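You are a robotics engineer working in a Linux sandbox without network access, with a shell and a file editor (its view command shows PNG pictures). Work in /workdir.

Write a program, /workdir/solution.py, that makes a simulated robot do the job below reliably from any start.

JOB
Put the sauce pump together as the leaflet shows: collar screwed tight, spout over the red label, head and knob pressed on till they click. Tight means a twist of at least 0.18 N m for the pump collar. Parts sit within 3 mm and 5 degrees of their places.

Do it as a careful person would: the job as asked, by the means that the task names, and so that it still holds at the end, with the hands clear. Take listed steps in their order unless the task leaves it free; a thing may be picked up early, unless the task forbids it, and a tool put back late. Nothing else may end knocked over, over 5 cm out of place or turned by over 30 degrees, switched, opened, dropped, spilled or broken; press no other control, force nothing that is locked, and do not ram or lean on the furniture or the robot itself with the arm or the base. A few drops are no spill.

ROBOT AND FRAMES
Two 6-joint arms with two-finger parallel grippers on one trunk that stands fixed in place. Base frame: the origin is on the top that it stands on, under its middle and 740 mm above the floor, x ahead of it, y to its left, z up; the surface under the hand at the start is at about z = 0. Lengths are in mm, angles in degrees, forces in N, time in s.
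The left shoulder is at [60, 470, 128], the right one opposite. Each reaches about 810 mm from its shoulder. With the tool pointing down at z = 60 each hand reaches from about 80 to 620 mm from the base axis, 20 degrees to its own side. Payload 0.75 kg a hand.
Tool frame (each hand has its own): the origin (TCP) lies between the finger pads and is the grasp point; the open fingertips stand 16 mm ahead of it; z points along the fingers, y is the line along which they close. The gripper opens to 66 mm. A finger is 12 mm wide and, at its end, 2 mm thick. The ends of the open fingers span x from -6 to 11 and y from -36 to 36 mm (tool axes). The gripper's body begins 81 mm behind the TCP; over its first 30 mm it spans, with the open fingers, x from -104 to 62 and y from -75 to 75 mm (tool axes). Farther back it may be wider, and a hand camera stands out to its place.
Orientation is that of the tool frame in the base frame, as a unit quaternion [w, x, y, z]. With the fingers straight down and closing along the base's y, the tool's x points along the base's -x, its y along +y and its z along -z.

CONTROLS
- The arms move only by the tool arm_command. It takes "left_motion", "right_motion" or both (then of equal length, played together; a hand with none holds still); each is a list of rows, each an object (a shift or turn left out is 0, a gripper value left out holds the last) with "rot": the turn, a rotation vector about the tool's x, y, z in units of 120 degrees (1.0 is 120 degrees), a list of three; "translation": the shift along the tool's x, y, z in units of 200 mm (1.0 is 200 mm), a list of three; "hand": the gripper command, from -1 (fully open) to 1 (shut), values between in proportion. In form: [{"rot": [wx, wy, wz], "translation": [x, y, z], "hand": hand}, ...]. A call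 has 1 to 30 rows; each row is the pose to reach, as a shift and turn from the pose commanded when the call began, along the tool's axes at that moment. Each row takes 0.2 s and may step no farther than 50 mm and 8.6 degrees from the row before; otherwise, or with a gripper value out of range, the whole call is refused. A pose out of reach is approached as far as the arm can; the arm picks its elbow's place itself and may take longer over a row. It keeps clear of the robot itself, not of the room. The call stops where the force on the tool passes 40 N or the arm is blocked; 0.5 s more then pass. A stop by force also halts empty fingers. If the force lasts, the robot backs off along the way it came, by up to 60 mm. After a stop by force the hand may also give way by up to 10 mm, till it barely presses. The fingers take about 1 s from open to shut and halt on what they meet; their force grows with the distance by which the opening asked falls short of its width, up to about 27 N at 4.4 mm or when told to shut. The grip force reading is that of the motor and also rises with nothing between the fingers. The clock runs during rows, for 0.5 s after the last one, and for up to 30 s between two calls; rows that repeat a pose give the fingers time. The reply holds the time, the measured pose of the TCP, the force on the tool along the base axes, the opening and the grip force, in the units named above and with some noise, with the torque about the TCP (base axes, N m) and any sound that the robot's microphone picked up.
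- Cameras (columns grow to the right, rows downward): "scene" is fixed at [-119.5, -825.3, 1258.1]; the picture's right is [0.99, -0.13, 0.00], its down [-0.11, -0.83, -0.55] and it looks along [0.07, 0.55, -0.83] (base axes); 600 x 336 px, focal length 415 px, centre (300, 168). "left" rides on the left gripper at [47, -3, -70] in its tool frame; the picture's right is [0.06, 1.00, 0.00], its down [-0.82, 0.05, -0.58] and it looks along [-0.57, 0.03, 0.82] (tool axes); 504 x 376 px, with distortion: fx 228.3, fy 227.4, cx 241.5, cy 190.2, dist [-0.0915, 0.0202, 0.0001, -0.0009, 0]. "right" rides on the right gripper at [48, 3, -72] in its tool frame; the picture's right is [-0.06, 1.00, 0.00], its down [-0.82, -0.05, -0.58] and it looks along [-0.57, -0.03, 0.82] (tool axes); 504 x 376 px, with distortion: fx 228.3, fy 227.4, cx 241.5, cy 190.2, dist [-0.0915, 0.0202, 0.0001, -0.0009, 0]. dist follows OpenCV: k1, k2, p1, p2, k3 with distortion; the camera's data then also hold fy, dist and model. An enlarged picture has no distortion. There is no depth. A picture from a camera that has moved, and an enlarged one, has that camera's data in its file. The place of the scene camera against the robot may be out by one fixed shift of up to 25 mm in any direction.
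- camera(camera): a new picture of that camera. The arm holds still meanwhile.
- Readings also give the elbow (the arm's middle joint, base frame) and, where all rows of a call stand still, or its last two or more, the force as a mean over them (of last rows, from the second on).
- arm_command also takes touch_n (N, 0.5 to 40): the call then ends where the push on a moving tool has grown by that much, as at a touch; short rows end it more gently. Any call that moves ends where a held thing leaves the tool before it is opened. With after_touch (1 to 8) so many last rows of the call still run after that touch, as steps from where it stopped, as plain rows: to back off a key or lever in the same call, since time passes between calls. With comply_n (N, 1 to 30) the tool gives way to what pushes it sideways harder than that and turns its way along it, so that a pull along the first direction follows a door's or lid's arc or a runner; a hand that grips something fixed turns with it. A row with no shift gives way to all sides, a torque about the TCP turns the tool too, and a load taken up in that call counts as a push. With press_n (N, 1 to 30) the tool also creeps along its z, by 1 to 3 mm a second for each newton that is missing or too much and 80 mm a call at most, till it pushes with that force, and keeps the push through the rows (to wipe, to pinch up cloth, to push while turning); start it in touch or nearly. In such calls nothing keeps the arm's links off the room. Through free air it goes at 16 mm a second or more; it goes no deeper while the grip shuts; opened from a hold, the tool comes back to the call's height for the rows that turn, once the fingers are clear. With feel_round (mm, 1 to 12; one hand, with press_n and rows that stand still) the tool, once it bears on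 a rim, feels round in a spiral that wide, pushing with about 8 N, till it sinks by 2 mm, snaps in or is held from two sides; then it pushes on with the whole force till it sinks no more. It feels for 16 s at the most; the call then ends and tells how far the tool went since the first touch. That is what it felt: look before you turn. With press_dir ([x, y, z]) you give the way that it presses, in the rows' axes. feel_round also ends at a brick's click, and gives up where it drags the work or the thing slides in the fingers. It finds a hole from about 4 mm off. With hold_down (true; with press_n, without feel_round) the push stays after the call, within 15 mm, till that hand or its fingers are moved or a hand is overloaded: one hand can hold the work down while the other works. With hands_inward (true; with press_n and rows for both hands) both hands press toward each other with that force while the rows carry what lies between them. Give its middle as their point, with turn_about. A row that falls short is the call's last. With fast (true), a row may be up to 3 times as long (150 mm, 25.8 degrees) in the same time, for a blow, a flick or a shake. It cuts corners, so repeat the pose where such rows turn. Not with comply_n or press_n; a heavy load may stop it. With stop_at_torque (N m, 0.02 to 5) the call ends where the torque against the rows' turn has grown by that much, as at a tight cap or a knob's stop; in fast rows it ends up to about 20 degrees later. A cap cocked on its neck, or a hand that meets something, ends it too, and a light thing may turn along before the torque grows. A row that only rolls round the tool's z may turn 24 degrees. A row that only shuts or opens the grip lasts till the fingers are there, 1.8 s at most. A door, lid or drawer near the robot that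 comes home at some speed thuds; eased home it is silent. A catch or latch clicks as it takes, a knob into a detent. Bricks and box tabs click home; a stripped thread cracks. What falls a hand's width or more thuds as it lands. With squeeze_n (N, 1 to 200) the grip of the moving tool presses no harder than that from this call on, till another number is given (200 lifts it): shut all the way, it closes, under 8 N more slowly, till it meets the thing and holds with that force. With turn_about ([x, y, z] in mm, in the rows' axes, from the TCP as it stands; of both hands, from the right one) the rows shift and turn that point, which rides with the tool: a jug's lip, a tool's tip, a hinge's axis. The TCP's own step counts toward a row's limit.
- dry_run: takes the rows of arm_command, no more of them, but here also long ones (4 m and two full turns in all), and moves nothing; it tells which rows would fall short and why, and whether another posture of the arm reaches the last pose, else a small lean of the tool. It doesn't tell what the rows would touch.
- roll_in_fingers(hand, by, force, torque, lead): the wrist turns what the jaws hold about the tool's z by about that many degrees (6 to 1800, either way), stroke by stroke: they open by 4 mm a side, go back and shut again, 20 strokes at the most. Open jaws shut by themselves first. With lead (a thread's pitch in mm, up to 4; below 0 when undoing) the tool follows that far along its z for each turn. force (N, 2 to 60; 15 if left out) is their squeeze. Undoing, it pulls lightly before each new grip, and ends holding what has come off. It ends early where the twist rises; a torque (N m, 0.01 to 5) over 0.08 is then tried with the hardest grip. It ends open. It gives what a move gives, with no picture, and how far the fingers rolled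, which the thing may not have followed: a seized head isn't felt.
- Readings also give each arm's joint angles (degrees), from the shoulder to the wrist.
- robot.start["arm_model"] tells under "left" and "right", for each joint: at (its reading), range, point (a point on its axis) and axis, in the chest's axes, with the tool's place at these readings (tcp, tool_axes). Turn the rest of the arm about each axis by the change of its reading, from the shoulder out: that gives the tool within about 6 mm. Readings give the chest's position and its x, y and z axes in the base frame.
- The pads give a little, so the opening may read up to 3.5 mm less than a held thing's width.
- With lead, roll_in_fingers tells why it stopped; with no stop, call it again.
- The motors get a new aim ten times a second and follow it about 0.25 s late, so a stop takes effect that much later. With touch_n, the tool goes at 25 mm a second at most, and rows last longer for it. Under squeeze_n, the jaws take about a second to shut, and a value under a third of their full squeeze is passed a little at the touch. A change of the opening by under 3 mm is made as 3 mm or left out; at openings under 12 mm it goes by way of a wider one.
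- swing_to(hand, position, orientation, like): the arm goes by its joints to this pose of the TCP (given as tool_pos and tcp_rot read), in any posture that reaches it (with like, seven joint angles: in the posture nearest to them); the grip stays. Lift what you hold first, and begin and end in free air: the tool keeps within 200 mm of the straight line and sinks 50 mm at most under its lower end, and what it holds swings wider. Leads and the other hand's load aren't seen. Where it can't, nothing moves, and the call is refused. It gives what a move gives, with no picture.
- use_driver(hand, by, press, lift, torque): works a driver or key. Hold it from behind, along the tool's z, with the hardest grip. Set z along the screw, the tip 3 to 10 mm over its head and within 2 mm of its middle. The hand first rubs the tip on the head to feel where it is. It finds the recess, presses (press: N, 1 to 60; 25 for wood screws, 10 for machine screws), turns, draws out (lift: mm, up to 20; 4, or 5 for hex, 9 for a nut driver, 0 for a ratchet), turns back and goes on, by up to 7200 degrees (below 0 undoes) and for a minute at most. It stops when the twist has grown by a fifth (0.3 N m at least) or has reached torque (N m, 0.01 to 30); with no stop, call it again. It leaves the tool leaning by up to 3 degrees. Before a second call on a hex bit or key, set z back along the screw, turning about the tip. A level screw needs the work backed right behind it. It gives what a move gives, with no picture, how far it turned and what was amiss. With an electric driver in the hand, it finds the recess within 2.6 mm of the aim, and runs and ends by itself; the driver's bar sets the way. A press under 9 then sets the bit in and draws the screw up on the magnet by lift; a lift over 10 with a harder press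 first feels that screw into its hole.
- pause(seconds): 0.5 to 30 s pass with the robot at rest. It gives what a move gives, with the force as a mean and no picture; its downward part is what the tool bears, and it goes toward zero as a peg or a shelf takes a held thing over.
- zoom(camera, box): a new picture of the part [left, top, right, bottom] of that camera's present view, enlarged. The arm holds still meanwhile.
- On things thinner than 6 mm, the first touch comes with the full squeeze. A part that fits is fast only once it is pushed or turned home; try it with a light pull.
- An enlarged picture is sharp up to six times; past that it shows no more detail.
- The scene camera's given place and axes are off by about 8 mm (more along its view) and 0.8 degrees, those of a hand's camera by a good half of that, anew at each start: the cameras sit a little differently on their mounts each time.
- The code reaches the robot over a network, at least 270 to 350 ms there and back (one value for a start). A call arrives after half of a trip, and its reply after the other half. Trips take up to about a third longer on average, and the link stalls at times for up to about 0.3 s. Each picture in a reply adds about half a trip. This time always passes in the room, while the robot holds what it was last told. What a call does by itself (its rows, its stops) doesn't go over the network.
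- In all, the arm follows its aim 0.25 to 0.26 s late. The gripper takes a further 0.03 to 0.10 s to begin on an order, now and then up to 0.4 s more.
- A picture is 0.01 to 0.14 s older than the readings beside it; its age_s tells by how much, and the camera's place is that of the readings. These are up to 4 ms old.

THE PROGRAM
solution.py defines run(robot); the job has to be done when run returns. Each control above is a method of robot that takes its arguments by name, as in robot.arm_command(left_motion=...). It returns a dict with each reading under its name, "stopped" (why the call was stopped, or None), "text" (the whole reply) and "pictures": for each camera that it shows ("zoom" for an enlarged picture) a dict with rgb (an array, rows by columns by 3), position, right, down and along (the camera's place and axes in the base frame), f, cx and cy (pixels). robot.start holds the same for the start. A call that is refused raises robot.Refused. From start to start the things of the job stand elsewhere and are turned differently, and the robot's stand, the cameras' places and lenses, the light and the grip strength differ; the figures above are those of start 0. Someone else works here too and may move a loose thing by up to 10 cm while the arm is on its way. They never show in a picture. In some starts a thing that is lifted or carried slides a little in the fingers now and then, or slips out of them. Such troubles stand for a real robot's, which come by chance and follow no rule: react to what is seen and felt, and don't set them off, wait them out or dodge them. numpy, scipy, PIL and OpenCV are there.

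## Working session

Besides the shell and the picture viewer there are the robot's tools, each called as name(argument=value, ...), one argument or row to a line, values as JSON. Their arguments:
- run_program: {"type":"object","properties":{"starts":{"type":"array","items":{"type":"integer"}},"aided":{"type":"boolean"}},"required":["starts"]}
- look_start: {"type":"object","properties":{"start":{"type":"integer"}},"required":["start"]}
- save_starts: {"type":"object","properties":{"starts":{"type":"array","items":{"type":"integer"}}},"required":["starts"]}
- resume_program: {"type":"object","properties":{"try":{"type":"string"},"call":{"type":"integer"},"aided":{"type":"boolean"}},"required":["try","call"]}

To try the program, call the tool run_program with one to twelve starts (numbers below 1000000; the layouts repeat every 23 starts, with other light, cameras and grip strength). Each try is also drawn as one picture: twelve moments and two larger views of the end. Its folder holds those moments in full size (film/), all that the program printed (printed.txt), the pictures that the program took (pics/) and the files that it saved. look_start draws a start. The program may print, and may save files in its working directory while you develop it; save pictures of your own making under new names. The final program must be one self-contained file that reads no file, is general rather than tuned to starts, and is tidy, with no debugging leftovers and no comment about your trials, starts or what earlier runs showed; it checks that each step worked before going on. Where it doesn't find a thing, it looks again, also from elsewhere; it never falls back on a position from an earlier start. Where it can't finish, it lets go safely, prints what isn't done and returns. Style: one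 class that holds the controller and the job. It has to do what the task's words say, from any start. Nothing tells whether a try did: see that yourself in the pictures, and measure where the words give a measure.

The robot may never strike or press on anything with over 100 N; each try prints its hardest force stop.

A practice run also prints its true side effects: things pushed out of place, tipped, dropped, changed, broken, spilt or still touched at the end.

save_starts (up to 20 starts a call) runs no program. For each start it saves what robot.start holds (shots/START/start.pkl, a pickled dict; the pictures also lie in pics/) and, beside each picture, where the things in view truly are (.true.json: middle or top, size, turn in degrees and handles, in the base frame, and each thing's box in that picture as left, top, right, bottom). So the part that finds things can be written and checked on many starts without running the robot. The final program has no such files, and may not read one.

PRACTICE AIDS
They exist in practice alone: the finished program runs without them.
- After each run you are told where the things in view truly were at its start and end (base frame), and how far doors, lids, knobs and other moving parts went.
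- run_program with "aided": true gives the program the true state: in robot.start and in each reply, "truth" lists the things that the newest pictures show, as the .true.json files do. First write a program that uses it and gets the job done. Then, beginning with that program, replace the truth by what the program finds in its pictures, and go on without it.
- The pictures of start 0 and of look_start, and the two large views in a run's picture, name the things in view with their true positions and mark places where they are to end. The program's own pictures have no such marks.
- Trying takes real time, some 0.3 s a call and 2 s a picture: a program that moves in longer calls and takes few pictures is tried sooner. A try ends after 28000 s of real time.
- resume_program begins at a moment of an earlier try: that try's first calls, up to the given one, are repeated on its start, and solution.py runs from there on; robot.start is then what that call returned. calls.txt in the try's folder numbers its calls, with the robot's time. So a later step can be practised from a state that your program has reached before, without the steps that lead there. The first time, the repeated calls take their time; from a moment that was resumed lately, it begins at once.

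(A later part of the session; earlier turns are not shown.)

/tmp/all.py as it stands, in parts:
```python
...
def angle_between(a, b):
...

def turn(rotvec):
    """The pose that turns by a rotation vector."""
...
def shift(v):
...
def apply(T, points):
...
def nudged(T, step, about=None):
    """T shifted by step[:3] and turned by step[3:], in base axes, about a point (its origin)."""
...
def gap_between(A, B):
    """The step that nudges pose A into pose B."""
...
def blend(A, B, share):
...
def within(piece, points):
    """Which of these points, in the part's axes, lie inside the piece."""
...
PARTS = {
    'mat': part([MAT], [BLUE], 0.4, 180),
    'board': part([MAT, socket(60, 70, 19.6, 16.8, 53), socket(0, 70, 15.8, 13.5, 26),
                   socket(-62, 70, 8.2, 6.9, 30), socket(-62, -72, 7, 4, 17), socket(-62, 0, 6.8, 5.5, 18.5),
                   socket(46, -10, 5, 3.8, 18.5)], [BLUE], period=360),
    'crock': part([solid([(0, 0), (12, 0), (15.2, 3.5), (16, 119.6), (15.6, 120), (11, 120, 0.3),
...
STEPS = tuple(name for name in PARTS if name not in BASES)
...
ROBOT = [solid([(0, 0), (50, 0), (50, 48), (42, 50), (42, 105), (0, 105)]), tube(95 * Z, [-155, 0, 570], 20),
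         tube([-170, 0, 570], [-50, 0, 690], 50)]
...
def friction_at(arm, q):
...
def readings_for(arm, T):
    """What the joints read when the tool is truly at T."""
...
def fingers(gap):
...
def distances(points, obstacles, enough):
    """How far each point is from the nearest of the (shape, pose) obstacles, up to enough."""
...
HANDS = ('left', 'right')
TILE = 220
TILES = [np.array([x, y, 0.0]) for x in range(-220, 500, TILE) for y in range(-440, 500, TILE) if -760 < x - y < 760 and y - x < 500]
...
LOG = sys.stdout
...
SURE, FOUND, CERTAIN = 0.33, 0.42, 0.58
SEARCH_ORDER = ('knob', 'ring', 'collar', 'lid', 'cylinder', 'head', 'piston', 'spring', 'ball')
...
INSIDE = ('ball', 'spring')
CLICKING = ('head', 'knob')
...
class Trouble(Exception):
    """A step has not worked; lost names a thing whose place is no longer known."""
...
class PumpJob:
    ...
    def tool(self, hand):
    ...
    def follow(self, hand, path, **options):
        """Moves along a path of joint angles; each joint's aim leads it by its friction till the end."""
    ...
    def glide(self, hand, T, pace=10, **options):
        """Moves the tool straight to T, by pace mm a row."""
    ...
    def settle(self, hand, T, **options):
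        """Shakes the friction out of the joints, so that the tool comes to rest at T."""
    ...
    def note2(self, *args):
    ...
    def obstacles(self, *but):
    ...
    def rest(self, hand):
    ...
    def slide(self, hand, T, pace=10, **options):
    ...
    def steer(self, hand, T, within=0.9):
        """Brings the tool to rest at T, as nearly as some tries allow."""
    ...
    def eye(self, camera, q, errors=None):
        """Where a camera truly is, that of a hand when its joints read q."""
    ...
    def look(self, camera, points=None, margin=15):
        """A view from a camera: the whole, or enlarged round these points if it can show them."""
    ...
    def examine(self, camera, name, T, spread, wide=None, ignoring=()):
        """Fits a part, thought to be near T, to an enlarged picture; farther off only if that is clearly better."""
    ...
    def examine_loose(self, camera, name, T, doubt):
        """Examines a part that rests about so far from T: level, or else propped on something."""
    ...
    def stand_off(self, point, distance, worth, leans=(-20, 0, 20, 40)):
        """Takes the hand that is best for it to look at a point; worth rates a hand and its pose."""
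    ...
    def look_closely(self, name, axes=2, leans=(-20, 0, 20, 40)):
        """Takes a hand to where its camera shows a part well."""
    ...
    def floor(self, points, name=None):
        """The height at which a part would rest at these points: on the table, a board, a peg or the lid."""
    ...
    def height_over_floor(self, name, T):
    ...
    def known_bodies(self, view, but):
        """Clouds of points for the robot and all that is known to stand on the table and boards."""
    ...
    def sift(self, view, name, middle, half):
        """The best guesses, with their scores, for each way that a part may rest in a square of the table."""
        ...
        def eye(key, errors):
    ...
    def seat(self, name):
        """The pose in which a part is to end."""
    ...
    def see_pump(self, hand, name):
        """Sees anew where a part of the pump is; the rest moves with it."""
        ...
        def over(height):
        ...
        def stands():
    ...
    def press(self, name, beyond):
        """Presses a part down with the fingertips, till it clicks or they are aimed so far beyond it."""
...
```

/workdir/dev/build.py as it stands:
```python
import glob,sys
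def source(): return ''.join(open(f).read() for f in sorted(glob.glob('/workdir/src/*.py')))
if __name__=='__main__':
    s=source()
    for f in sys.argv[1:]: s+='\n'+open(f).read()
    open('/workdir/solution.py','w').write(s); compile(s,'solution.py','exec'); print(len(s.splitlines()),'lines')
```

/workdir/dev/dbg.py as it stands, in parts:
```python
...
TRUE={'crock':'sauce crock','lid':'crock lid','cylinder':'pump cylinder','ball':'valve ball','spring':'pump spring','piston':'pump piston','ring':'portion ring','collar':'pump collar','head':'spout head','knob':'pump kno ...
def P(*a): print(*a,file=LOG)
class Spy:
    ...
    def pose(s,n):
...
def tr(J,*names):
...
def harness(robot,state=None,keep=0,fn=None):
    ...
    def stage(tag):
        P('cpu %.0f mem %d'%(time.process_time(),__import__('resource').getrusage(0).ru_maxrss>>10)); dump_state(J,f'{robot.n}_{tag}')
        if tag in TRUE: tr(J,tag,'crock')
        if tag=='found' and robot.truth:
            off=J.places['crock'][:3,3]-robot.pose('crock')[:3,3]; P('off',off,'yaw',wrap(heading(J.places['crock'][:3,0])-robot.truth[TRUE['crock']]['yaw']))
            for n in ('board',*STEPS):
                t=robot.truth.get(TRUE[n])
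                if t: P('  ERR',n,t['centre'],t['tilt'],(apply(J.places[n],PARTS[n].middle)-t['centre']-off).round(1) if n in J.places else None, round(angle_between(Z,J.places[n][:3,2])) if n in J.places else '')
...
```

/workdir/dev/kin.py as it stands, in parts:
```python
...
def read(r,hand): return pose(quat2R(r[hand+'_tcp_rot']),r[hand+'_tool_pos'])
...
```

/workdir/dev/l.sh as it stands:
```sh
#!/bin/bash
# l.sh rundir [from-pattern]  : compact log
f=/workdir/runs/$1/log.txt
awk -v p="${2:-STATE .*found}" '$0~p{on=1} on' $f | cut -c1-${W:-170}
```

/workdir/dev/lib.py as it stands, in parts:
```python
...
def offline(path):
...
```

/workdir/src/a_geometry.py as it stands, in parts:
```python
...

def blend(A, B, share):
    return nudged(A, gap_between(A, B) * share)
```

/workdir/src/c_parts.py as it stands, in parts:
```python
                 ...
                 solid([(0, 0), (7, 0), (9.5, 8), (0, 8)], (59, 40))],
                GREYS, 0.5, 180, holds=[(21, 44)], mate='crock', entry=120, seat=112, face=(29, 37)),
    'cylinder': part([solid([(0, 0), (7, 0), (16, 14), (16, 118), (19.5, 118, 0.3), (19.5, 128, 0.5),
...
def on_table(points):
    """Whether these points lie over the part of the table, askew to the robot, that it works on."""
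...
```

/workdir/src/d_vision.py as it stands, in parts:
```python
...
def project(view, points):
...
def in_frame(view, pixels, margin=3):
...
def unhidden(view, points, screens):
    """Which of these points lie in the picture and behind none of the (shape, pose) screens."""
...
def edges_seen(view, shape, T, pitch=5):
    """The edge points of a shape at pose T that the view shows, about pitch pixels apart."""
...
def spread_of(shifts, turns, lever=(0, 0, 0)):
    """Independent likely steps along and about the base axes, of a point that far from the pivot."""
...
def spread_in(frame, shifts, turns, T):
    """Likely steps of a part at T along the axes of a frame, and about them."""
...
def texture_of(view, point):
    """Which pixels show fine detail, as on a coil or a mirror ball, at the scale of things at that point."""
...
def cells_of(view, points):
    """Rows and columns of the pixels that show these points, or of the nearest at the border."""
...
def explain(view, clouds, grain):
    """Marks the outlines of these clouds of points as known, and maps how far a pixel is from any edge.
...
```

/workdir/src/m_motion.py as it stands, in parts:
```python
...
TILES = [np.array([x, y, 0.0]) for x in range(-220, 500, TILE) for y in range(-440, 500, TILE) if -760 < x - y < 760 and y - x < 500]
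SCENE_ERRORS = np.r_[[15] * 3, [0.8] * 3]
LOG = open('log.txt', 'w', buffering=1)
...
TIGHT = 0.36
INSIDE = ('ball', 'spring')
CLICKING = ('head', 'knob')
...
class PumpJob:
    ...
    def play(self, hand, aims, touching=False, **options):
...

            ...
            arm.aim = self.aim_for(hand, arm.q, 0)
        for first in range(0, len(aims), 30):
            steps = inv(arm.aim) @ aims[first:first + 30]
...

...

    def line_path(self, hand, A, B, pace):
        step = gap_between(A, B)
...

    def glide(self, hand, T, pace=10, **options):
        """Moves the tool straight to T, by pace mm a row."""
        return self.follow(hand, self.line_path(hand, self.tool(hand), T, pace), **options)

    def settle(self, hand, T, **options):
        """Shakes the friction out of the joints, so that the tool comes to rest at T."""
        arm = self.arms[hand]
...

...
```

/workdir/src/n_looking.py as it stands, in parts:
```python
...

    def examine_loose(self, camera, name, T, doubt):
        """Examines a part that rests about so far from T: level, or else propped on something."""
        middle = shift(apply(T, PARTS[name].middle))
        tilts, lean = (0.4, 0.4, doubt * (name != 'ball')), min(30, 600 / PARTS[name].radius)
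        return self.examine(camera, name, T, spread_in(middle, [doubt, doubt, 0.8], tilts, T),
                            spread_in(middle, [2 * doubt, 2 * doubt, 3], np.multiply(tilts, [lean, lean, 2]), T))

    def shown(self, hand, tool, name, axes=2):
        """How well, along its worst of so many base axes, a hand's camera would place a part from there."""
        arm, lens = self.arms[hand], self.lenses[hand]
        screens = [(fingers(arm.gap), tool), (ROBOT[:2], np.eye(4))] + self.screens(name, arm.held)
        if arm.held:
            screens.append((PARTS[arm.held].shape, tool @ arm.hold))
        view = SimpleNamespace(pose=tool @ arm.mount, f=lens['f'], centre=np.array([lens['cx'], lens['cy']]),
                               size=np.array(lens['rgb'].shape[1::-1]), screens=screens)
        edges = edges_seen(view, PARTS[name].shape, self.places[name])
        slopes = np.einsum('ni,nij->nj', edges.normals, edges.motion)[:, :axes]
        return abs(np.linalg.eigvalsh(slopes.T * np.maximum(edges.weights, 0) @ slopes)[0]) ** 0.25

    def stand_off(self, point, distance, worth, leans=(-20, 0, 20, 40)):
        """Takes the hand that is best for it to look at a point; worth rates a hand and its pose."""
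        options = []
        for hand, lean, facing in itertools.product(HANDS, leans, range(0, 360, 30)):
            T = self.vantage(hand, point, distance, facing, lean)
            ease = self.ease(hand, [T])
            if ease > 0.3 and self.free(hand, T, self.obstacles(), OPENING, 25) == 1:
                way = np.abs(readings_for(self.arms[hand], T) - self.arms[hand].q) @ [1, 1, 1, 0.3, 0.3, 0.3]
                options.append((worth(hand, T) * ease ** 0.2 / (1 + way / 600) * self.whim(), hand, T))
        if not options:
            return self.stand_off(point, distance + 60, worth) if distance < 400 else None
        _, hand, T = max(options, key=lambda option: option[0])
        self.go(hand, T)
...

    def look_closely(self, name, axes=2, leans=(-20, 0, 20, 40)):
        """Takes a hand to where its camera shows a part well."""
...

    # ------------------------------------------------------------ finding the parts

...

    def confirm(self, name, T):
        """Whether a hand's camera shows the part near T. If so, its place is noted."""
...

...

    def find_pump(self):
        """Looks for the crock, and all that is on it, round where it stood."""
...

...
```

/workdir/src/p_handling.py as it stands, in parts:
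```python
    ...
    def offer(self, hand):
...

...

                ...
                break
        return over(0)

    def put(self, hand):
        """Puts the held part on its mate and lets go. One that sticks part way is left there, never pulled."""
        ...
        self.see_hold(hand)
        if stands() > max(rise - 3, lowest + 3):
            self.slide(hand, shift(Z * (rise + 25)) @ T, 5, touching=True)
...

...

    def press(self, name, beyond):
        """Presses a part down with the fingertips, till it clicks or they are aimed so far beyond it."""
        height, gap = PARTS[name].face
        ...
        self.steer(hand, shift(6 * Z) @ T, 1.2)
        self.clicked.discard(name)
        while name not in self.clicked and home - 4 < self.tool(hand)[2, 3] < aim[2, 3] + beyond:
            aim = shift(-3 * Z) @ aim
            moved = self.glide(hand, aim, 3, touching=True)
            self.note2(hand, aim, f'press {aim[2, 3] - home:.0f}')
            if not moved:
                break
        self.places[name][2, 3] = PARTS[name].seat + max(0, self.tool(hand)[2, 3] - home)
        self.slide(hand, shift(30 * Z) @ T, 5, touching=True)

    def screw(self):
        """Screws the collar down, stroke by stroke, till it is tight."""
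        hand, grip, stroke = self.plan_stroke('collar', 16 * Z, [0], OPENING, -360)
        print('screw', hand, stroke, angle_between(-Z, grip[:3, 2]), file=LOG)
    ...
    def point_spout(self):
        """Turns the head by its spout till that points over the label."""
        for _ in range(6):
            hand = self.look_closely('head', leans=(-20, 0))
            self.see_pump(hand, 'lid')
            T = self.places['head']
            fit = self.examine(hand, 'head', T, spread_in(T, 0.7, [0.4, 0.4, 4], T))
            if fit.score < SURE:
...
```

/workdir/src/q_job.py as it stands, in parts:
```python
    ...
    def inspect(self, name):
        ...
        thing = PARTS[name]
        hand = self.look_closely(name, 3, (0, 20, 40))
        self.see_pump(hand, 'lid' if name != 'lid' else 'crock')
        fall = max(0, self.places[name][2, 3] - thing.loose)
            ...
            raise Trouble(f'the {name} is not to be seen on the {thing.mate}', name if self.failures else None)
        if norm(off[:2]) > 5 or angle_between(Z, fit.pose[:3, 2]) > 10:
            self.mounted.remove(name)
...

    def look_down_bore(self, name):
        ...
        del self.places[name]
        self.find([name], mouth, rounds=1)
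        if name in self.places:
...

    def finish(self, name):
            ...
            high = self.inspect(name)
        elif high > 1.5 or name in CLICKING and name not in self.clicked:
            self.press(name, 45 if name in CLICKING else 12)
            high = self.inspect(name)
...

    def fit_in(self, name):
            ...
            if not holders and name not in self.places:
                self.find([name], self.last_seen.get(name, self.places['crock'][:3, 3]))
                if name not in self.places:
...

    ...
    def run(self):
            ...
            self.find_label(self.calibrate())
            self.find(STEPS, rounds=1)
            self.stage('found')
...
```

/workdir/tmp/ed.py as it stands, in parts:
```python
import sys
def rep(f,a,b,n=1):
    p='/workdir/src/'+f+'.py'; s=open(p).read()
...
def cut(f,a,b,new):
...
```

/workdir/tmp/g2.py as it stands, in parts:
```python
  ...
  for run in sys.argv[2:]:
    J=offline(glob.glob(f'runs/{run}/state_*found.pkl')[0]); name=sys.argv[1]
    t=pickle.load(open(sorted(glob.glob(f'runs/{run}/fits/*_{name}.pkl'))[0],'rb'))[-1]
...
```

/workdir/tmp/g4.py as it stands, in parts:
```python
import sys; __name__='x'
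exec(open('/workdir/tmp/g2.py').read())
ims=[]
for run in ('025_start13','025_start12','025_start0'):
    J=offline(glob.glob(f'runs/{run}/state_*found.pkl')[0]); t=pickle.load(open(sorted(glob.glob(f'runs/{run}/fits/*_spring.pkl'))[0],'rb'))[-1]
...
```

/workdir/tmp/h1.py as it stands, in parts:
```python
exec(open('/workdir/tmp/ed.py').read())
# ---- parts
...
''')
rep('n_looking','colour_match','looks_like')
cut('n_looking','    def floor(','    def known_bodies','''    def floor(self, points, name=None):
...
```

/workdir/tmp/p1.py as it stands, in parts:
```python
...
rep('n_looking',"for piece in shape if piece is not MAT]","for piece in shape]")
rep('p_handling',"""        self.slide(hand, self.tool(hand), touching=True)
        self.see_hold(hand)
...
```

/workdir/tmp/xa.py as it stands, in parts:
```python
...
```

```bash
cd /workdir; cat > tmp/h2.py <<'E'
exec(open('/workdir/tmp/ed.py').read())
rep('m_motion',"SCENE_ERRORS =","SPOTS = np.array([spot for spot in itertools.product(range(-340, 560, 20), range(-540, 560, 20), [0.0])\n                  if on_table(np.array(spot))])\nSCENE_ERRORS =")
cut('n_looking','    def examine_loose','    def stand_off','''    def examine_loose(self, camera, name, T, doubt):
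        """Examines a part that rests about so far from T: level, or else propped on something."""
        thing = PARTS[name]
        middle = shift(apply(T, thing.middle))
        tilts, lean = (0.4, 0.4, doubt * (name != 'ball')), min(30, 600 / thing.radius)
        fit = self.examine(camera, name, T, spread_in(middle, [doubt, doubt, 0.8], tilts, T),
                           spread_in(middle, [2 * doubt, 2 * doubt, 3], np.multiply(tilts, [lean, lean, 2]), T))
        afloat = self.height_over_floor(name, fit.pose)
        if camera == 'scene':
            ray = fit.pose[:3, 3] - fit.view.pose[:3, 3]
            fit.pose = shift(-ray * np.clip(afloat, -12, 12) / ray[2]) @ fit.pose
        elif not -10 < afloat < 14:
            fit.belief = 0
        return fit

    def outlook_from(self, hand, tool, *ignoring):
        """What a hand's camera would have before it with the tool at that pose, without the picture."""
        arm, lens = self.arms[hand], self.lenses[hand]
        screens = [(fingers(arm.gap), tool), (ROBOT[:2], np.eye(4))] + self.screens(arm.held, *ignoring)
        if arm.held:
            screens.append((PARTS[arm.held].shape, tool @ arm.hold))
        return SimpleNamespace(pose=tool @ arm.mount, f=lens['f'], centre=np.array([lens['cx'], lens['cy']]),
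                               size=np.array(lens['rgb'].shape[1::-1]), screens=screens)

    def shown(self, hand, tool, name, axes=2):
        """How well, along its worst of so many base axes, a hand's camera would place a part from there."""
        edges = edges_seen(self.outlook_from(hand, tool, name), PARTS[name].shape, self.places[name])
        slopes = np.einsum('ni,nij->nj', edges.normals, edges.motion)[:, :axes]
        return abs(np.linalg.eigvalsh(slopes.T * np.maximum(edges.weights, 0) @ slopes)[0]) ** 0.25

''')
cut('n_looking','    def look_closely','    # ------------------------------------------------------------ finding','''    def look_closely(self, name, *also, axes=2, leans=(-20, 0, 20, 40)):
        """Takes a hand to where its camera shows a part, and maybe some others, well."""
        thing = PARTS[name]
        point = apply(self.places[name], thing.middle)
        point[2] = max(point[2], PARTS['cylinder'].entry) if name in self.mounted and name != 'lid' else point[2]
        hand = self.stand_off(point, 135 + thing.radius, lambda hand, T: self.shown(hand, T, name, axes) * np.prod(
            [self.shown(hand, T, other_name) ** 0.5 for other_name in also]), leans)
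        if not hand:
            raise Trouble(f'no hand can look at the {name}')
        return hand

''')
cut('n_looking','    def confirm','    def find_pump','''    def square_view(self, camera, middle, half):
        """An enlarged view of a square of the table."""
        top = self.floor(middle + half * np.array(list(itertools.product((-1, 0, 1), (-1, 0, 1), [0])))).max() + 60
        view = self.look(camera, middle + list(itertools.product((-half, half), (-half, half), (0, top))), half / 4)
        view.square = middle, half
        return view

    def pick_out(self, name, views, tries=3):
        """Fits of the best guesses at a part in these views of squares that are worth a closer look, best first."""
        guesses = [(score - 0.12 * (norm(T[:2, 3] - self.last_place(name)[:2]) / 500) ** 2, T)
                   for view in views for score, T in self.sift(view, name, *view.square)]
        fits = []
        for score, T in sorted(guesses, key=lambda guess: -guess[0])[:tries]:
            if score > 0.2 * PARTS[name].shiny and not any(fit.belief > CERTAIN for fit in fits):
                fits.append(self.examine_loose(views[0].camera, name, T, 3))
        return sorted((fit for fit in fits if fit.belief > 0.28), key=lambda fit: -fit.belief)[:3]

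    def last_place(self, name):
        return self.last_seen.get(name, self.places['board' if name in ON_BOARD else 'crock'][:3, 3]) * [1, 1, 0]

    def is_free_for(self, name, T):
        """Whether a loose part can be at T, where nothing else is."""
        points = apply(T, PARTS[name].inside)
        in_bore = 'cylinder' in self.mounted and norm((points.mean(0) - self.places['cylinder'][:3, 3])[:2]) < 25
        return distances(points, self.obstacles(name), 5).min() > -3 and not in_bore

    def confirm(self, name, T):
        """Whether a hand's camera shows the part near T. If so, its place is noted."""
        if not self.is_free_for(name, T):
            return False
        self.places[name] = T
        try:
            hand = self.look_closely(name, leans=(0, 20, 40))
        except Trouble:
            return False
        finally:
            del self.places[name]
        fits = [self.examine_loose(hand, name, T, 4)]
        if fits[0].belief < CERTAIN:
            fits += self.pick_out(name, [self.square_view(hand, apply(T, PARTS[name].middle) * [1, 1, 0], 35)], 2)
        fit = max(fits, key=lambda fit: fit.belief * self.is_free_for(name, fit.pose))
        if fit.belief > FOUND and self.is_free_for(name, fit.pose):
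            self.places[name] = fit.pose
        return name in self.places

    def find_from_afar(self, names):
        """Looks for parts with the scene camera, and with a hand's where that leaves a doubt.

        Tells for each of the table's spots how well a part could have been overlooked there."""
        for hand in HANDS:
            self.rest(hand)
        views = [self.square_view('scene', middle, TILE / 2) for middle in TILES]
        doubtful = {}
        for name in names:
            doubtful[name] = self.pick_out(name, views, 8)
            if doubtful[name] and doubtful[name][0].belief > CERTAIN and self.is_free_for(name, doubtful[name][0].pose):
                self.places[name] = doubtful.pop(name)[0].pose
        for name, fits in doubtful.items():
            any(self.confirm(name, fit.pose) for fit in fits)
        odds = np.full(len(SPOTS), 0.1)
        for view in views:
            middle, half = view.square
            grain = norm(middle - view.pose[:3, 3]) / view.f
            explain(view, self.known_bodies(view, None), grain)
            odd = cv2.GaussianBlur((texture_of(view, middle) & view.unknown).astype(np.float32), (0, 0), 6 / grain)
            shown = (np.abs(SPOTS - middle).max(1) <= half) & in_frame(view, project(view, SPOTS))
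            cells = cells_of(view, SPOTS[shown] + 12 * Z)
            odds[shown] = 0.004 + cv2.dilate(odd, np.ones((int(20 / grain),) * 2))[cells] ** 2 + 0.1 * ~view.unknown[cells]
        return odds

    def find(self, names, looks=10):
        """Looks all over the table for these parts: from afar, then with the hands where the odds are best."""
        def missing():
            return [name for name in SEARCH_ORDER if name in names and name not in self.places]

        def in_sight(hand, tool):
            view = self.outlook_from(hand, tool)
            return unhidden(view, spots[square], view.screens)

        odds = self.find_from_afar(missing())
        spots = SPOTS + np.outer(self.floor(SPOTS) + 12, Z)
        odds *= distances(spots, self.obstacles('board'), 5) > 0
        odds *= ~within(PARTS['crock'].shape[0], apply(inv(self.places['crock']), spots * [1, 1, 0] + 3 * Z)) | (spots[:, 2] > 100)
        squares = cdist(SPOTS, SPOTS, 'chebyshev') <= 60
        for _ in range(looks):
            if not missing():
                break
            chances = odds * sum(1 / (1 + (norm(SPOTS - self.last_place(name), axis=1) / 150) ** 3) for name in missing())
            best = np.argmax(squares @ chances)
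            square = squares[best]
            hand = self.stand_off(spots[best], 240, lambda hand, T: 1e-9 + chances[square] @ in_sight(hand, T) * (2 - T[2, 2]))
            odds[square] *= np.where(in_sight(hand, self.tool(hand)), 0.05, 0.4) if hand else 0
            print('look', SPOTS[best], hand, missing(), file=LOG)
            if hand:
                view = self.square_view(hand, SPOTS[best], 70)
                for name, fits in [(name, self.pick_out(name, [view])) for name in missing()]:
                    any(self.confirm(name, fit.pose) for fit in fits if fit.belief > SURE)

''')
rep('m_motion',"INSIDE = (","ON_BOARD = ('ball', 'ring', 'head')\nINSIDE = (")
rep('p_handling',"self.look_closely('head', leans=(-20, 0))","self.look_closely('head', 'lid', leans=(-20, 0))")
rep('q_job','''        hand = self.look_closely(name, 3, (0, 20, 40))
        self.see_pump(hand, 'lid' if name != 'lid' else 'crock')''','''        beneath = 'crock' if name == 'lid' else 'lid'
        hand = self.look_closely(name, beneath, axes=3, leans=(0, 20, 40))
        self.see_pump(hand, beneath)''')
rep('q_job',"self.find([name], mouth, rounds=1)","self.last_seen[name] = mouth\n        self.find([name], 4)")
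rep('q_job',"self.find([name], self.last_seen.get(name, self.places['crock'][:3, 3]))","self.find([name], 10 + 5 * self.failures)")
rep('q_job',"self.find(STEPS, rounds=1)","self.find(STEPS)")
E
python3 tmp/h2.py; grep -n "tile_view\|find_from_above" src/*.py; grep -h "fit.*\(ball\|spring\)" runs/02[3-5]*/log.txt -A1 | grep -B1 "^cpu" | grep fit | cut -c1-130
```

```text
  fit 201 ball left 0.00/0.00 0 moved [ 0.  0.  0. -0. -0.  0.] tilt 0.0 vs truth [-0.4  0.5  0. ] 90
  fit 238 spring left 0.00/0.00 0 moved [0. 0. 0. 0. 0. 0.] tilt 0.0 vs truth [-0.8  0.8  0. ] 0
  fit 204 spring right 0.12/0.12 707 moved [ 6.3 10.1 -2.4 -6.7  4.1  0. ] tilt 7.8 vs truth [-127.5 -518.8   16.6] 90
  fit 318 ball left 0.37/0.37 96 moved [-0.1 -0.1  1.   0.   0.  -0. ] tilt 0.0 vs truth [2.8 0.8 1. ] 14
  fit 238 ball right 0.25/0.25 64 moved [-1.4  1.5 -0.  -0.   0.   0. ] tilt 0.0 vs truth [-528.5 -667.3   -8.5] 33
  fit 185 spring right 0.15/0.15 733 moved [-6.8 -6.5  2.1 -3.5 -1.3  0.2] tilt 3.8 vs truth [-540.4 -547.6   21.1] 90
  fit 303 ball left 0.36/0.36 96 moved [-0.  -0.1  1.1  0.   0.  -0. ] tilt 0.0 vs truth [-6.2  1.6  1.1] 49
  fit 382 spring right 0.80/0.80 631 moved [ -0.2  -0.1 -11.9   0.    0.   -0. ] tilt 0.0 vs truth [ -5.2   0.7 -11.9] 0
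  fit 310 ball left 0.28/0.28 96 moved [-1.4 -0.3  2.2  0.   0.  -0. ] tilt 0.0 vs truth [-2.   0.1  2.2] 4
  fit 348 spring left 0.76/0.76 195 moved [-0.1  0.2 -1.   0.   0.  -0. ] tilt 0.0 vs truth [ 0.5  0.2 -1. ] 0
```

```bash
cd /workdir; cat > tmp/h3.py <<'E'
exec(open('/workdir/tmp/ed.py').read())
rep('n_looking','''        afloat = self.height_over_floor(name, fit.pose)
        if camera == 'scene':
            ray = fit.pose[:3, 3] - fit.view.pose[:3, 3]
            fit.pose = shift(-ray * np.clip(afloat, -12, 12) / ray[2]) @ fit.pose
        elif not -10 < afloat < 14:
            fit.belief = 0
''','''        if camera == 'scene':
            ray = fit.pose[:3, 3] - fit.view.pose[:3, 3]
            fit.pose = shift(-ray * np.clip(self.height_over_floor(name, fit.pose), -12, 12) / ray[2]) @ fit.pose
''')
cut('n_looking','    def is_free_for','    def confirm','''    def can_rest(self, name, T):
        """Whether a loose part can be at T: on what is under it, and where nothing else is."""
        points = apply(T, PARTS[name].inside)
        in_bore = 'cylinder' in self.mounted and norm((points.mean(0) - self.places['cylinder'][:3, 3])[:2]) < 25
        return (abs(self.height_over_floor(name, T)) < 14 and not in_bore
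                and distances(points, self.obstacles(name, 'board', 'mat'), 5).min() > -4)

''')
rep('n_looking','is_free_for','can_rest',0)
rep('a_geometry','''def blend(A, B, share):
    return nudged(A, gap_between(A, B) * share)
''','''def stages(A, B, far, wide):
    """Poses from after A up to B, each no farther from the last than a shift and a turn."""
    step = gap_between(A, B)
    count = int(max(norm(step[:3]) / far, norm(step[3:]) / wide)) + 1
    return [nudged(A, step * (k + 1) / count) for k in range(count)]
''')
rep('m_motion','''        for first in range(0, len(aims), 30):''','''        aims = [T for A, B in zip([arm.aim, *aims], aims) for T in stages(A, B, 48, 8.3)]
        for first in range(0, len(aims), 30):''')
cut('m_motion','    def line_path','    def settle','''    def glide(self, hand, T, pace=10, **options):
        """Moves the tool straight to T, by pace mm a row."""
        path = stages(self.tool(hand), T, pace, min(pace / 2, 6.5))
        return self.follow(hand, [readings_for(self.arms[hand], P) for P in path], **options)

''')
rep('m_motion','''        for _ in range(6):
            if norm(gap_between(self.tool(hand), T)[:3] * [1, 1, 0.4]) < within:
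                return
            self.settle(hand, T)
''','''        seq = []
        for attempt in range(14):
            seq.append(round(float(norm(gap_between(self.tool(hand), T)[:3] * [1, 1, 0.4])), 1))
            if norm(gap_between(self.tool(hand), T)[:3] * [1, 1, 0.4]) < within * max(1, attempt / 6):
                break
            if attempt > 3: print('   dq', ((self.arms[hand].q - readings_for(self.arms[hand], T)) / friction_at(self.arms[hand], self.arms[hand].q)).round(1), file=LOG)
            self.settle(hand, T)
        print('  steer', hand, within, seq, file=LOG)
''')
rep('p_handling','''                break
        return over(0)
''','''                break
        self.slide(hand, over(rise + 3), 2)
        self.steer(hand, over(rise + 3), 1.2)
        return over(0)
''')
rep('p_handling',"if stands() > max(rise - 3, lowest + 3):","if stands() > (2.7 if name == 'lid' else max(rise - 3, lowest + 3)):")
cut('p_handling','        self.clicked.discard(name)','        self.places[name][2, 3] = PARTS[name].seat + max','''        self.clicked.discard(name)
        trim = np.zeros(6)
        while name not in self.clicked:
            lag, high = gap_between(aim, self.tool(hand)), self.tool(hand)[2, 3] - home
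            if high < -4 or lag[2] > (45 if high > 1 or name in CLICKING else 14):
                break
            trim = np.clip(trim - 0.6 * lag * [1, 1, 0, 1, 1, 0], -8, 8)
            aim = shift(-3 * Z) @ aim
            moved = self.glide(hand, nudged(aim, trim), 3, touching=True)
            self.note2(hand, aim, f'press {aim[2, 3] - home:.0f}')
            if not moved:
                break
''')
rep('p_handling','''    def press(self, name, beyond):
        """Presses a part down with the fingertips, till it clicks or they are aimed so far beyond it."""''','''    def press(self, name):
        """Presses a part straight down with the fingertips, harder and harder, till it clicks or is home."""''')
rep('q_job',"self.press(name, 45 if name in CLICKING else 12)","self.press(name)")
rep('q_job',"if norm(off[:2]) > 5 or angle_between(Z, fit.pose[:3, 2]) > 10:","if norm(off[:2]) > 5 or angle_between(Z, fit.pose[:3, 2]) > 10 or name == 'lid' and off[2] > 2.5:")
rep('q_job',"elif high > 1.5 or name in CLICKING","elif high > 1.5 and name != 'lid' or name in CLICKING")
rep('c_parts',", entry=120, seat=112, face=(29, 37))",", entry=120, seat=112)")
E
python3 tmp/h3.py; grep -n "blend\|line_path" src/*.py; python3 - <<'E'
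s=open('/workdir/dev/dbg.py').read()
s=s.replace("        if tag in TRUE: tr(J,tag,'crock')\n","""        if tag in TRUE: tr(J,tag,'crock')
        if tag=='cylinder' and getattr(J,'probe',1):
            hand=J.stand_off(J.seat('cylinder')[:3,3]+Z*128,130,lambda hand,T:1,[-20]); J.see_pump(hand,'cylinder'); P('EMPTY BORE')
            for n in INSIDE: J.examine(hand,n,J.seat(n),spread_of([0.5,0.5,2],0),ignoring=['lid'])
""")
open('/workdir/dev/dbg.py','w').write(s)
E
python3 dev/build.py dev/dbg.py tmp/xa.py
```

```text
2000 lines
```

```bash
cd /workdir; cat > tmp/g8.py <<'E'
import sys; __name__='x'
exec(open('/workdir/tmp/g2.py').read())
run='025_start13'; J=offline(glob.glob(f'runs/{run}/state_*found.pkl')[0]); V=[v for k,v in tiles_of(run,J)]
J.note=lambda *a:0; J.go=lambda h,T: setattr(J.arms[h],'q',readings_for(J.arms[h],T)); J.set_gap=J.rest=lambda *a:0; J.failures=0
def look(cam,pts=None,m=0):
    c=pts.mean(0); v=max(V,key=lambda v:min(project(v,c).min(),(v.size-project(v,c)).min())); v=SimpleNamespace(**vars(v)); v.camera=cam; v.screens=[]; return v
J.look=look; t=time.time(); J.places.pop('ball'); J.places.pop('knob'); CERTAIN=FOUND=2
J.find(['spring','ball'],5); print(time.time()-t,list(J.places))
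E
python3 tmp/g8.py 2>&1 | tail
```

```text
look [340.  80.   0.] left ['spring', 'ball']
look [320. 340.   0.] left ['spring', 'ball']
look [400. 220.   0.] left ['spring', 'ball']
look [60. 60.  0.] left ['spring', 'ball']
look [180. 220.   0.] left ['spring', 'ball']
32.66542959213257 ['board', 'mat', 'crock', 'ring', 'collar', 'lid', 'cylinder', 'head', 'piston']
```

run_program(
  starts=[35,36,46,24],
  aided=true,
)

```text
start 35: the program ran to its end; ended at 1840 s after 710 calls; force stops 1, the hardest at 40 N; side effects: none; picture: runs/026_start35/film.png
truly, at the start (base frame, mm): sauce crock middle [185.0, 7.0, 60.0], turned 45.0 degrees; crock lid middle [-132.0, -192.0, 23.0], turned 10.0 degrees; pump cylinder middle [364.0, 10.0, 17.0], turned -133.0 degrees; valve ball middle [360.0, 158.0, 16.0], turned -148.0 degrees; pump spring middle [375.0, 318.0, 31.0], turned -34.0 degrees; pump piston middle [63.0, 108.0, 43.0], turned -158.0 degrees; portion ring middle [239.0, 144.0, 15.0], turned 43.0 degrees; pump collar middle [117.0, -321.0, 13.0], turned 27.0 degrees; spout head middle [346.0, 190.0, 28.0], turned 43.0 degrees; pump knob middle [272.0, -155.0, 9.0], turned -118.0 degrees; blue peg board middle [284.0, 186.0, 27.0], turned 43.0 degrees; glass cloth middle [397.0, 453.0, 24.0], its own corners [[373.0, 357.0, 13.0], [314.0, 478.0, 1.0], [406.0, 472.0, 58.0], [549.0, 420.0, 2.0]], 25% lying open
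truly, at the end (base frame, mm): sauce crock middle [185.0, 6.0, 60.0], turned 41.0 degrees; crock lid middle [185.0, 6.0, 127.0], turned 41.0 degrees; pump cylinder middle [185.0, 5.0, 87.0], turned 14.0 degrees; valve ball middle [185.0, 5.0, 42.0], turned -104.0 degrees; pump spring middle [185.0, 5.0, 90.0], turned -69.0 degrees; pump piston middle [185.0, 5.0, 158.0], turned -29.0 degrees; portion ring middle [185.0, 5.0, 162.0], turned -101.0 degrees; pump collar middle [185.0, 6.0, 142.0], turned 167.0 degrees; spout head middle [205.0, -17.0, 208.0], turned 41.0 degrees; pump knob middle [185.0, 5.0, 228.0], turned -93.0 degrees; glass cloth middle [392.0, 451.0, 21.0], its own corners [[368.0, 360.0, 11.0], [310.0, 476.0, 1.0], [404.0, 472.0, 58.0], [546.0, 408.0, 2.0]], 25% lying open; blue peg board middle [282.0, 191.0, 27.0], turned 44.0 degrees

start 36: the program ran to its end; ended at 1737 s after 693 calls; force stops 0; side effects: none; picture: runs/026_start36/film.png
truly, at the start (base frame, mm): sauce crock middle [161.0, 3.0, 60.0], turned 46.0 degrees; crock lid middle [-157.0, -174.0, 23.0], turned 52.0 degrees; pump cylinder middle [368.0, 314.0, 64.0], turned -85.0 degrees; valve ball middle [295.0, 132.0, 16.0], turned -75.0 degrees; pump spring middle [327.0, 30.0, 12.0], turned -136.0 degrees; pump piston middle [94.0, 103.0, 43.0], turned -170.0 degrees; portion ring middle [232.0, 147.0, 15.0], turned 45.0 degrees; pump collar middle [100.0, -331.0, 13.0], turned 128.0 degrees; spout head middle [346.0, 187.0, 18.0], turned 10.0 degrees; pump knob middle [-107.0, -312.0, 17.0], turned 19.0 degrees; glass cloth middle [397.0, 453.0, 24.0], its own corners [[373.0, 357.0, 13.0], [314.0, 478.0, 1.0], [406.0, 472.0, 58.0],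 [549.0, 420.0, 2.0]], 25% lying open; blue peg board middle [276.0, 191.0, 27.0], turned 45.0 degrees
truly, at the end (base frame, mm): sauce crock middle [161.0, 6.0, 60.0], turned 43.0 degrees; crock lid middle [161.0, 6.0, 127.0], turned 43.0 degrees; pump cylinder middle [161.0, 7.0, 87.0], turned 33.0 degrees; valve ball middle [161.0, 7.0, 42.0], turned -162.0 degrees; pump piston middle [161.0, 7.0, 158.0], turned -157.0 degrees; portion ring middle [161.0, 7.0, 162.0], turned 69.0 degrees; pump collar middle [161.0, 6.0, 142.0], turned 133.0 degrees; spout head middle [182.0, -15.0, 208.0], turned 44.0 degrees; pump knob middle [161.0, 7.0, 228.0], turned -73.0 degrees; glass cloth middle [397.0, 453.0, 24.0], its own corners [[373.0, 357.0, 13.0], [314.0, 478.0, 1.0], [406.0, 472.0, 58.0], [549.0, 420.0, 2.0]], 25% lying open; blue peg board middle [275.0, 191.0, 27.0], turned 45.0 degrees

start 46: the program ran to its end; ended at 1042 s after 542 calls; force stops 0; side effects: none; picture: runs/026_start46/film.png
truly, at the start (base frame, mm): sauce crock middle [115.0, -111.0, 60.0], turned -146.0 degrees; crock lid middle [-242.0, -268.0, 23.0], turned 54.0 degrees; pump cylinder middle [64.0, 287.0, 64.0], turned -42.0 degrees; valve ball middle [240.0, 59.0, 16.0], turned 145.0 degrees; pump spring middle [44.0, 86.0, 12.0], turned 130.0 degrees; pump piston middle [-49.0, -65.0, 43.0], turned -88.0 degrees; portion ring middle [182.0, 74.0, 15.0], turned 129.0 degrees; pump collar middle [-192.0, -436.0, 19.0], turned 31.0 degrees; spout head middle [266.0, 127.0, 28.0], turned 45.0 degrees; pump knob middle [-68.0, -168.0, 9.0], turned -164.0 degrees; glass cloth middle [326.0, 383.0, 24.0], its own corners [[303.0, 286.0, 13.0],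 [243.0, 407.0, 1.0], [336.0, 401.0, 58.0], [478.0, 349.0, 2.0]], 25% lying open; blue peg board middle [205.0, 120.0, 27.0], turned 45.0 degrees
truly, at the end (base frame, mm): sauce crock middle [115.0, -111.0, 60.0], turned -146.0 degrees; crock lid middle [115.0, -112.0, 127.0], turned 34.0 degrees; pump cylinder middle [115.0, -113.0, 87.0], turned 3.0 degrees; valve ball middle [115.0, -113.0, 42.0], turned -140.0 degrees; pump spring middle [115.0, -114.0, 90.0], turned -163.0 degrees; pump piston middle [115.0, -113.0, 158.0], turned -24.0 degrees; portion ring middle [182.0, 74.0, 15.0], turned 129.0 degrees; pump collar middle [-192.0, -436.0, 19.0], turned 31.0 degrees; spout head middle [266.0, 127.0, 28.0], turned 45.0 degrees; pump knob middle [-68.0, -168.0, 9.0], turned -164.0 degrees; glass cloth middle [326.0, 383.0, 24.0], its own corners [[303.0, 286.0, 13.0], [243.0, 407.0, 1.0], [336.0, 401.0, 58.0], [478.0, 349.0, 2.0]], 25% lying open
Not done: collar, ring, head, knob

start 24: the program ran to its end; ended at 1481 s after 595 calls; force stops 0; side effects: none; picture: runs/026_start24/film.png
truly, at the start (base frame, mm): sauce crock middle [191.0, -6.0, 60.0], turned 45.0 degrees; crock lid middle [-142.0, -234.0, 23.0], turned 122.0 degrees; pump cylinder middle [408.0, 328.0, 64.0], turned 47.0 degrees; valve ball middle [315.0, 114.0, 16.0], turned -8.0 degrees; pump spring middle [154.0, 281.0, 31.0], turned 1.0 degrees; pump piston middle [122.0, 111.0, 43.0], turned -141.0 degrees; portion ring middle [232.0, 147.0, 15.0], turned 45.0 degrees; pump collar middle [-2.0, -332.0, 13.0], turned 169.0 degrees; spout head middle [313.0, 206.0, 18.0], turned 161.0 degrees; pump knob middle [-11.0, -137.0, 9.0], turned 49.0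 degrees; blue peg board middle [276.0, 191.0, 27.0], turned 45.0 degrees; glass cloth middle [397.0, 453.0, 24.0], its own corners [[373.0, 357.0, 13.0], [314.0, 478.0, 1.0], [406.0, 472.0, 58.0], [549.0, 420.0, 2.0]], 25% lying open
truly, at the end (base frame, mm): sauce crock middle [191.0, -2.0, 60.0], turned 42.0 degrees; crock lid middle [191.0, -3.0, 127.0], turned 43.0 degrees; pump cylinder middle [191.0, -3.0, 87.0], turned -166.0 degrees; valve ball middle [191.0, -3.0, 42.0], turned -86.0 degrees; pump spring middle [191.0, -3.0, 90.0], turned -105.0 degrees; pump piston middle [191.0, -3.0, 158.0], turned 109.0 degrees; portion ring middle [191.0, -3.0, 162.0], turned -155.0 degrees; pump collar middle [191.0, -3.0, 142.0], turned 129.0 degrees; spout head middle [211.0, -26.0, 208.0], turned 42.0 degrees; pump knob middle [191.0, -3.0, 228.0], turned 136.0 degrees; glass cloth middle [397.0, 453.0, 24.0], its own corners [[373.0, 357.0, 13.0], [314.0, 478.0, 1.0], [406.0, 472.0, 58.0], [549.0, 420.0, 2.0]], 25% lying open; blue peg board middle [276.0, 191.0, 27.0], turned 45.0 degrees
```

```bash
cd /workdir; python3 dev/s.py 026; for s in 24 35 36 46; do grep -A2 "EMPTY" runs/026_start$s/log.txt | grep fit | cut -c1-50 | tr '\n' ' '; grep -B1 "^cpu" runs/026_start$s/log.txt | grep "fit.*\(ball\|spring\)" | tail -2| cut -c1-45 | tr '\n' ' '; echo; done
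```

```text
026_start24 cpu 184 mem 579 ERR cylinder [ 6.6 -2.6  0. ]; ERR collar [-7.7  1.9  0. ]; lid R (0,21,0) 64 0.98; cylinder L (-60,127,0) 59 0.57; ball L (0,10,0) 35 0.98; spring L (15,54,0) 44 0.87; piston L (15,64,0) 34 0.87; collar R (-30,15,0) 66.0 0.76; 
   !! the fingers missed the collar @298; collar R (0,15,0) 66.0 1.09; scr right -315 0.0; ring L (-15,10.5,0) 48 0.85; head L (-45,6,0) 48 0.58; sp0.2; knob L (30,10,0) 58 0.55; sp0.8; END
026_start35 cpu 211 mem 672 lid R (0,21,0) 64 0.94; cylinder R (45,127,0) 59 0.7; ball R (30,10,3.5) 35 0.45; spring L (-60,54,0) 44 0.35; piston L (0,64,0) 34 0.86; collar R (-30,15,0) 66.0 0.77; 
   !! the fingers missed the collar @345; collar R (0,15,0) 66.0 1.02; scr right -315 0.0; 
   !! the collar does not come tight @465; scr right -315 0.0; ring L (-45,10.5,0) 48 0.51; 
   stopped stopped in row 16 (left hand): the force on the tool passed its limit at 40 N (the readings are from a; head L (15,18,0) 48 0.86; sp-0.4; knob L (30,10,0) 58 0.51; 
   !! the knob would not go in @662; sp0.1; END
026_start36 cpu 248 mem 643 ERR spring None; lid R (0,21,0) 64 0.95; cylinder L (-60,127,0) 59 0.57; ball L (0,10,0) 35 0.97; spring L (-60,54,0) 44 0.63; piston R (15,64,0) 34 0.82; collar R (0,15,0) 66.0 0.83; scr right -315 0.0; ring L (-45,10.5,0) 48 0.46; head L (60,6,0) 48 0.57; sp-0.6; knob R (15,10,0) 58 0.89; sp-0.7; END
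026_start46 cpu 167 mem 672 lid R (0,21,0) 64 0.95; cylinder L (-60,127,0) 59 0.58; ball R (0,10,0) 35 0.97; spring R (-75,54,3.5) 44 0.41; spring R (-75,54,3.5) 34 0.34; piston R (15,64,0) 34 0.88; collar R (-30,15,0) 66.0 0.78; 
   !! the fingers missed the collar @336; collar R (-30,15,0) 66.0 0.75; 
   !! the fingers missed the collar @376; collar R (-45,15,0) 66.0 0.99; 
   !! the fingers missed the collar @416; collar R (-30,22,3.5) 66.0 1.03; 
   !! the fingers missed the collar @456; collar R (-30,15,0) 64 1.09; 
   !! the fingers missed the collar @496; collar R (30,15,0) 66.0 1.09; 
   !! the fingers missed the collar @538; END
  fit 156 ball left 0.16/0.16 72 moved [ 0.4  3.9    fit 157 spring left 0.15/0.10 632 moved [-2.3 -0   fit 189 ball left 0.33/0.07 96 moved [-0.4    fit 224 spring left 0.68/0.00 15 moved [-0. 
  fit 190 ball right 0.10/0.10 65 moved [ 1.4 -4.    fit 191 spring right 0.15/0.11 615 moved [-2.4 -   fit 232 ball right 0.33/0.06 96 moved [ 0.2   fit 267 spring left 0.86/0.86 621 moved [   
  fit 225 ball left 0.19/0.19 77 moved [-0.8  3.4    fit 226 spring left 0.12/0.12 627 moved [ 1.9  1   fit 262 ball left 0.37/0.37 96 moved [-0.5    fit 363 spring right 0.80/0.80 584 moved [  
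  fit 183 ball right 0.10/0.10 78 moved [ 0.1 -3.    fit 184 spring right 0.11/0.08 656 moved [-1.9     fit 215 ball right 0.29/0.17 96 moved [ 0.9   fit 260 spring right 0.88/0.88 506 moved [  
```

```bash
cd /workdir; dev/l.sh 026_start46 "STATE .*piston" | grep -v "^cpu\|STATE\|TRUE" | head -50 | cut -c1-150
```

```text
grip collar right (-30, 15, 0) 66.0 0.78
  fit 301 collar right 0.62/0.62 266 moved [ 0.9 -1.6  0.1 -0.   0.   0. ] tilt 12.1 vs truth [ 2.7 -2.1 -0.2] 12
  fit 303 collar right 0.62/0.62 298 moved [ 0.4  0.1  0.   0.  -0.   0. ] tilt 12.2 vs truth [ 3.1 -2.  -0.2] 12
   dq [-18.2  -9.8  -7.  -19.6  51.7 -10.6]
   dq [-18.2  -9.8  -7.  -19.5  51.4 -10.6]
   dq [-17.9  -9.8  -7.  -20.7  51.7 -10. ]
   dq [-18.2  -9.6  -7.  -19.2  52.1 -10.7]
   dq [-18.2  -9.7  -7.  -19.2  52.1 -10.7]
   dq [-18.2  -9.6  -7.  -19.1  51.9 -10.7]
   dq [-18.1  -9.6  -6.9 -19.1  51.7 -10.7]
   dq [-18.1  -9.7  -6.9 -19.1  51.6 -10.6]
   dq [-17.9  -9.6  -6.9 -20.2  51.7 -10.1]
   dq [-18.   -9.6  -7.  -20.3  52.1 -10.2]
  steer right 2 [28.8, 28.7, 28.6, 28.5, 28.3, 28.1, 28.2, 28.1, 28.0, 28.0, 27.9, 27.8, 27.8, 28.0]
   dq [-23.7 -18.2 -11.8 -39.4  99.1  -5.3]
   dq [-23.7 -18.  -11.9 -39.   99.7  -5.4]
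   dq [-23.7 -18.  -11.9 -39.   99.7  -5.4]
   dq [-23.7 -18.  -11.9 -39.   99.7  -5.4]
   dq [-23.7 -18.1 -11.8 -39.   99.5  -5.4]
   dq [-23.7 -18.1 -11.8 -39.   99.5  -5.4]
   dq [-23.7 -18.1 -11.8 -39.   99.5  -5.4]
   dq [-23.6 -18.1 -11.8 -39.   99.5  -5.4]
   dq [-23.6 -18.1 -11.8 -38.9  99.3  -5.4]
   dq [-23.6 -18.1 -11.8 -38.9  99.3  -5.4]
  steer right 1.5 [39.2, 39.2, 39.2, 39.1, 39.1, 39.0, 39.0, 39.0, 39.0, 39.0, 39.0, 38.9, 38.9, 38.9]
at grip [ -7.92 -31.57 -53.05  -1.02  -1.54  -0.28]
gap 0.0 54 23.0
TROUBLE the fingers missed the collar
grip collar right (-30, 15, 0) 66.0 0.75
  fit 341 collar right 0.71/0.71 257 moved [ 0.3  0.1  0.2  0.  -0.  -0.3] tilt 12.2 vs truth [ 3.4 -1.9 -0. ] 12
  fit 343 collar right 0.72/0.72 292 moved [-0.2  0.3  0.2  0.  -0.  -0.1] tilt 12.2 vs truth [ 3.2 -1.6  0.2] 12
   dq [-3.6 -4.  -5.5 -9.3 33.1  2.1]
   dq [ -3.3  -4.   -5.5 -10.3  33.1   2.6]
   dq [-3.6 -3.8 -5.5 -8.9 33.6  1.7]
   dq [-3.7 -3.8 -5.4 -8.9 33.4  1.6]
   dq [-3.6 -3.8 -5.4 -9.  33.2  1.4]
   dq [-3.5 -3.9 -5.3 -9.  33.2  1.4]
   dq [-3.5 -3.9 -5.2 -9.  32.8  1.4]
   dq [-3.5 -3.8 -5.2 -8.9 32.6  1.4]
   dq [-3.3 -3.8 -5.2 -9.9 32.9  1.9]
   dq [-3.2 -3.8 -5.2 -9.9 32.7  1.9]
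  steer right 2 [10.3, 10.1, 10.0, 10.0, 9.9, 9.7, 9.7, 9.6, 9.5, 9.4, 9.4, 9.3, 9.3, 9.2]
   dq [ -7.8 -10.1 -11.2 -23.2  75.9   5.1]
   dq [ -7.8  -9.8 -11.4 -23.1  76.7   4.5]
   dq [ -8.1  -9.9 -11.3 -22.1  76.5   4. ]
   dq [ -8.  -10.  -11.1 -22.   76.2   4. ]
   dq [ -8.   -9.9 -11.1 -22.   76.    4. ]
   dq [ -7.8  -9.7 -11.3 -22.7  77.    4.4]
   dq [ -7.8  -9.8 -11.3 -22.7  77.    4.4]
   dq [ -7.8  -9.8 -11.3 -22.7  77.    4.4]
```

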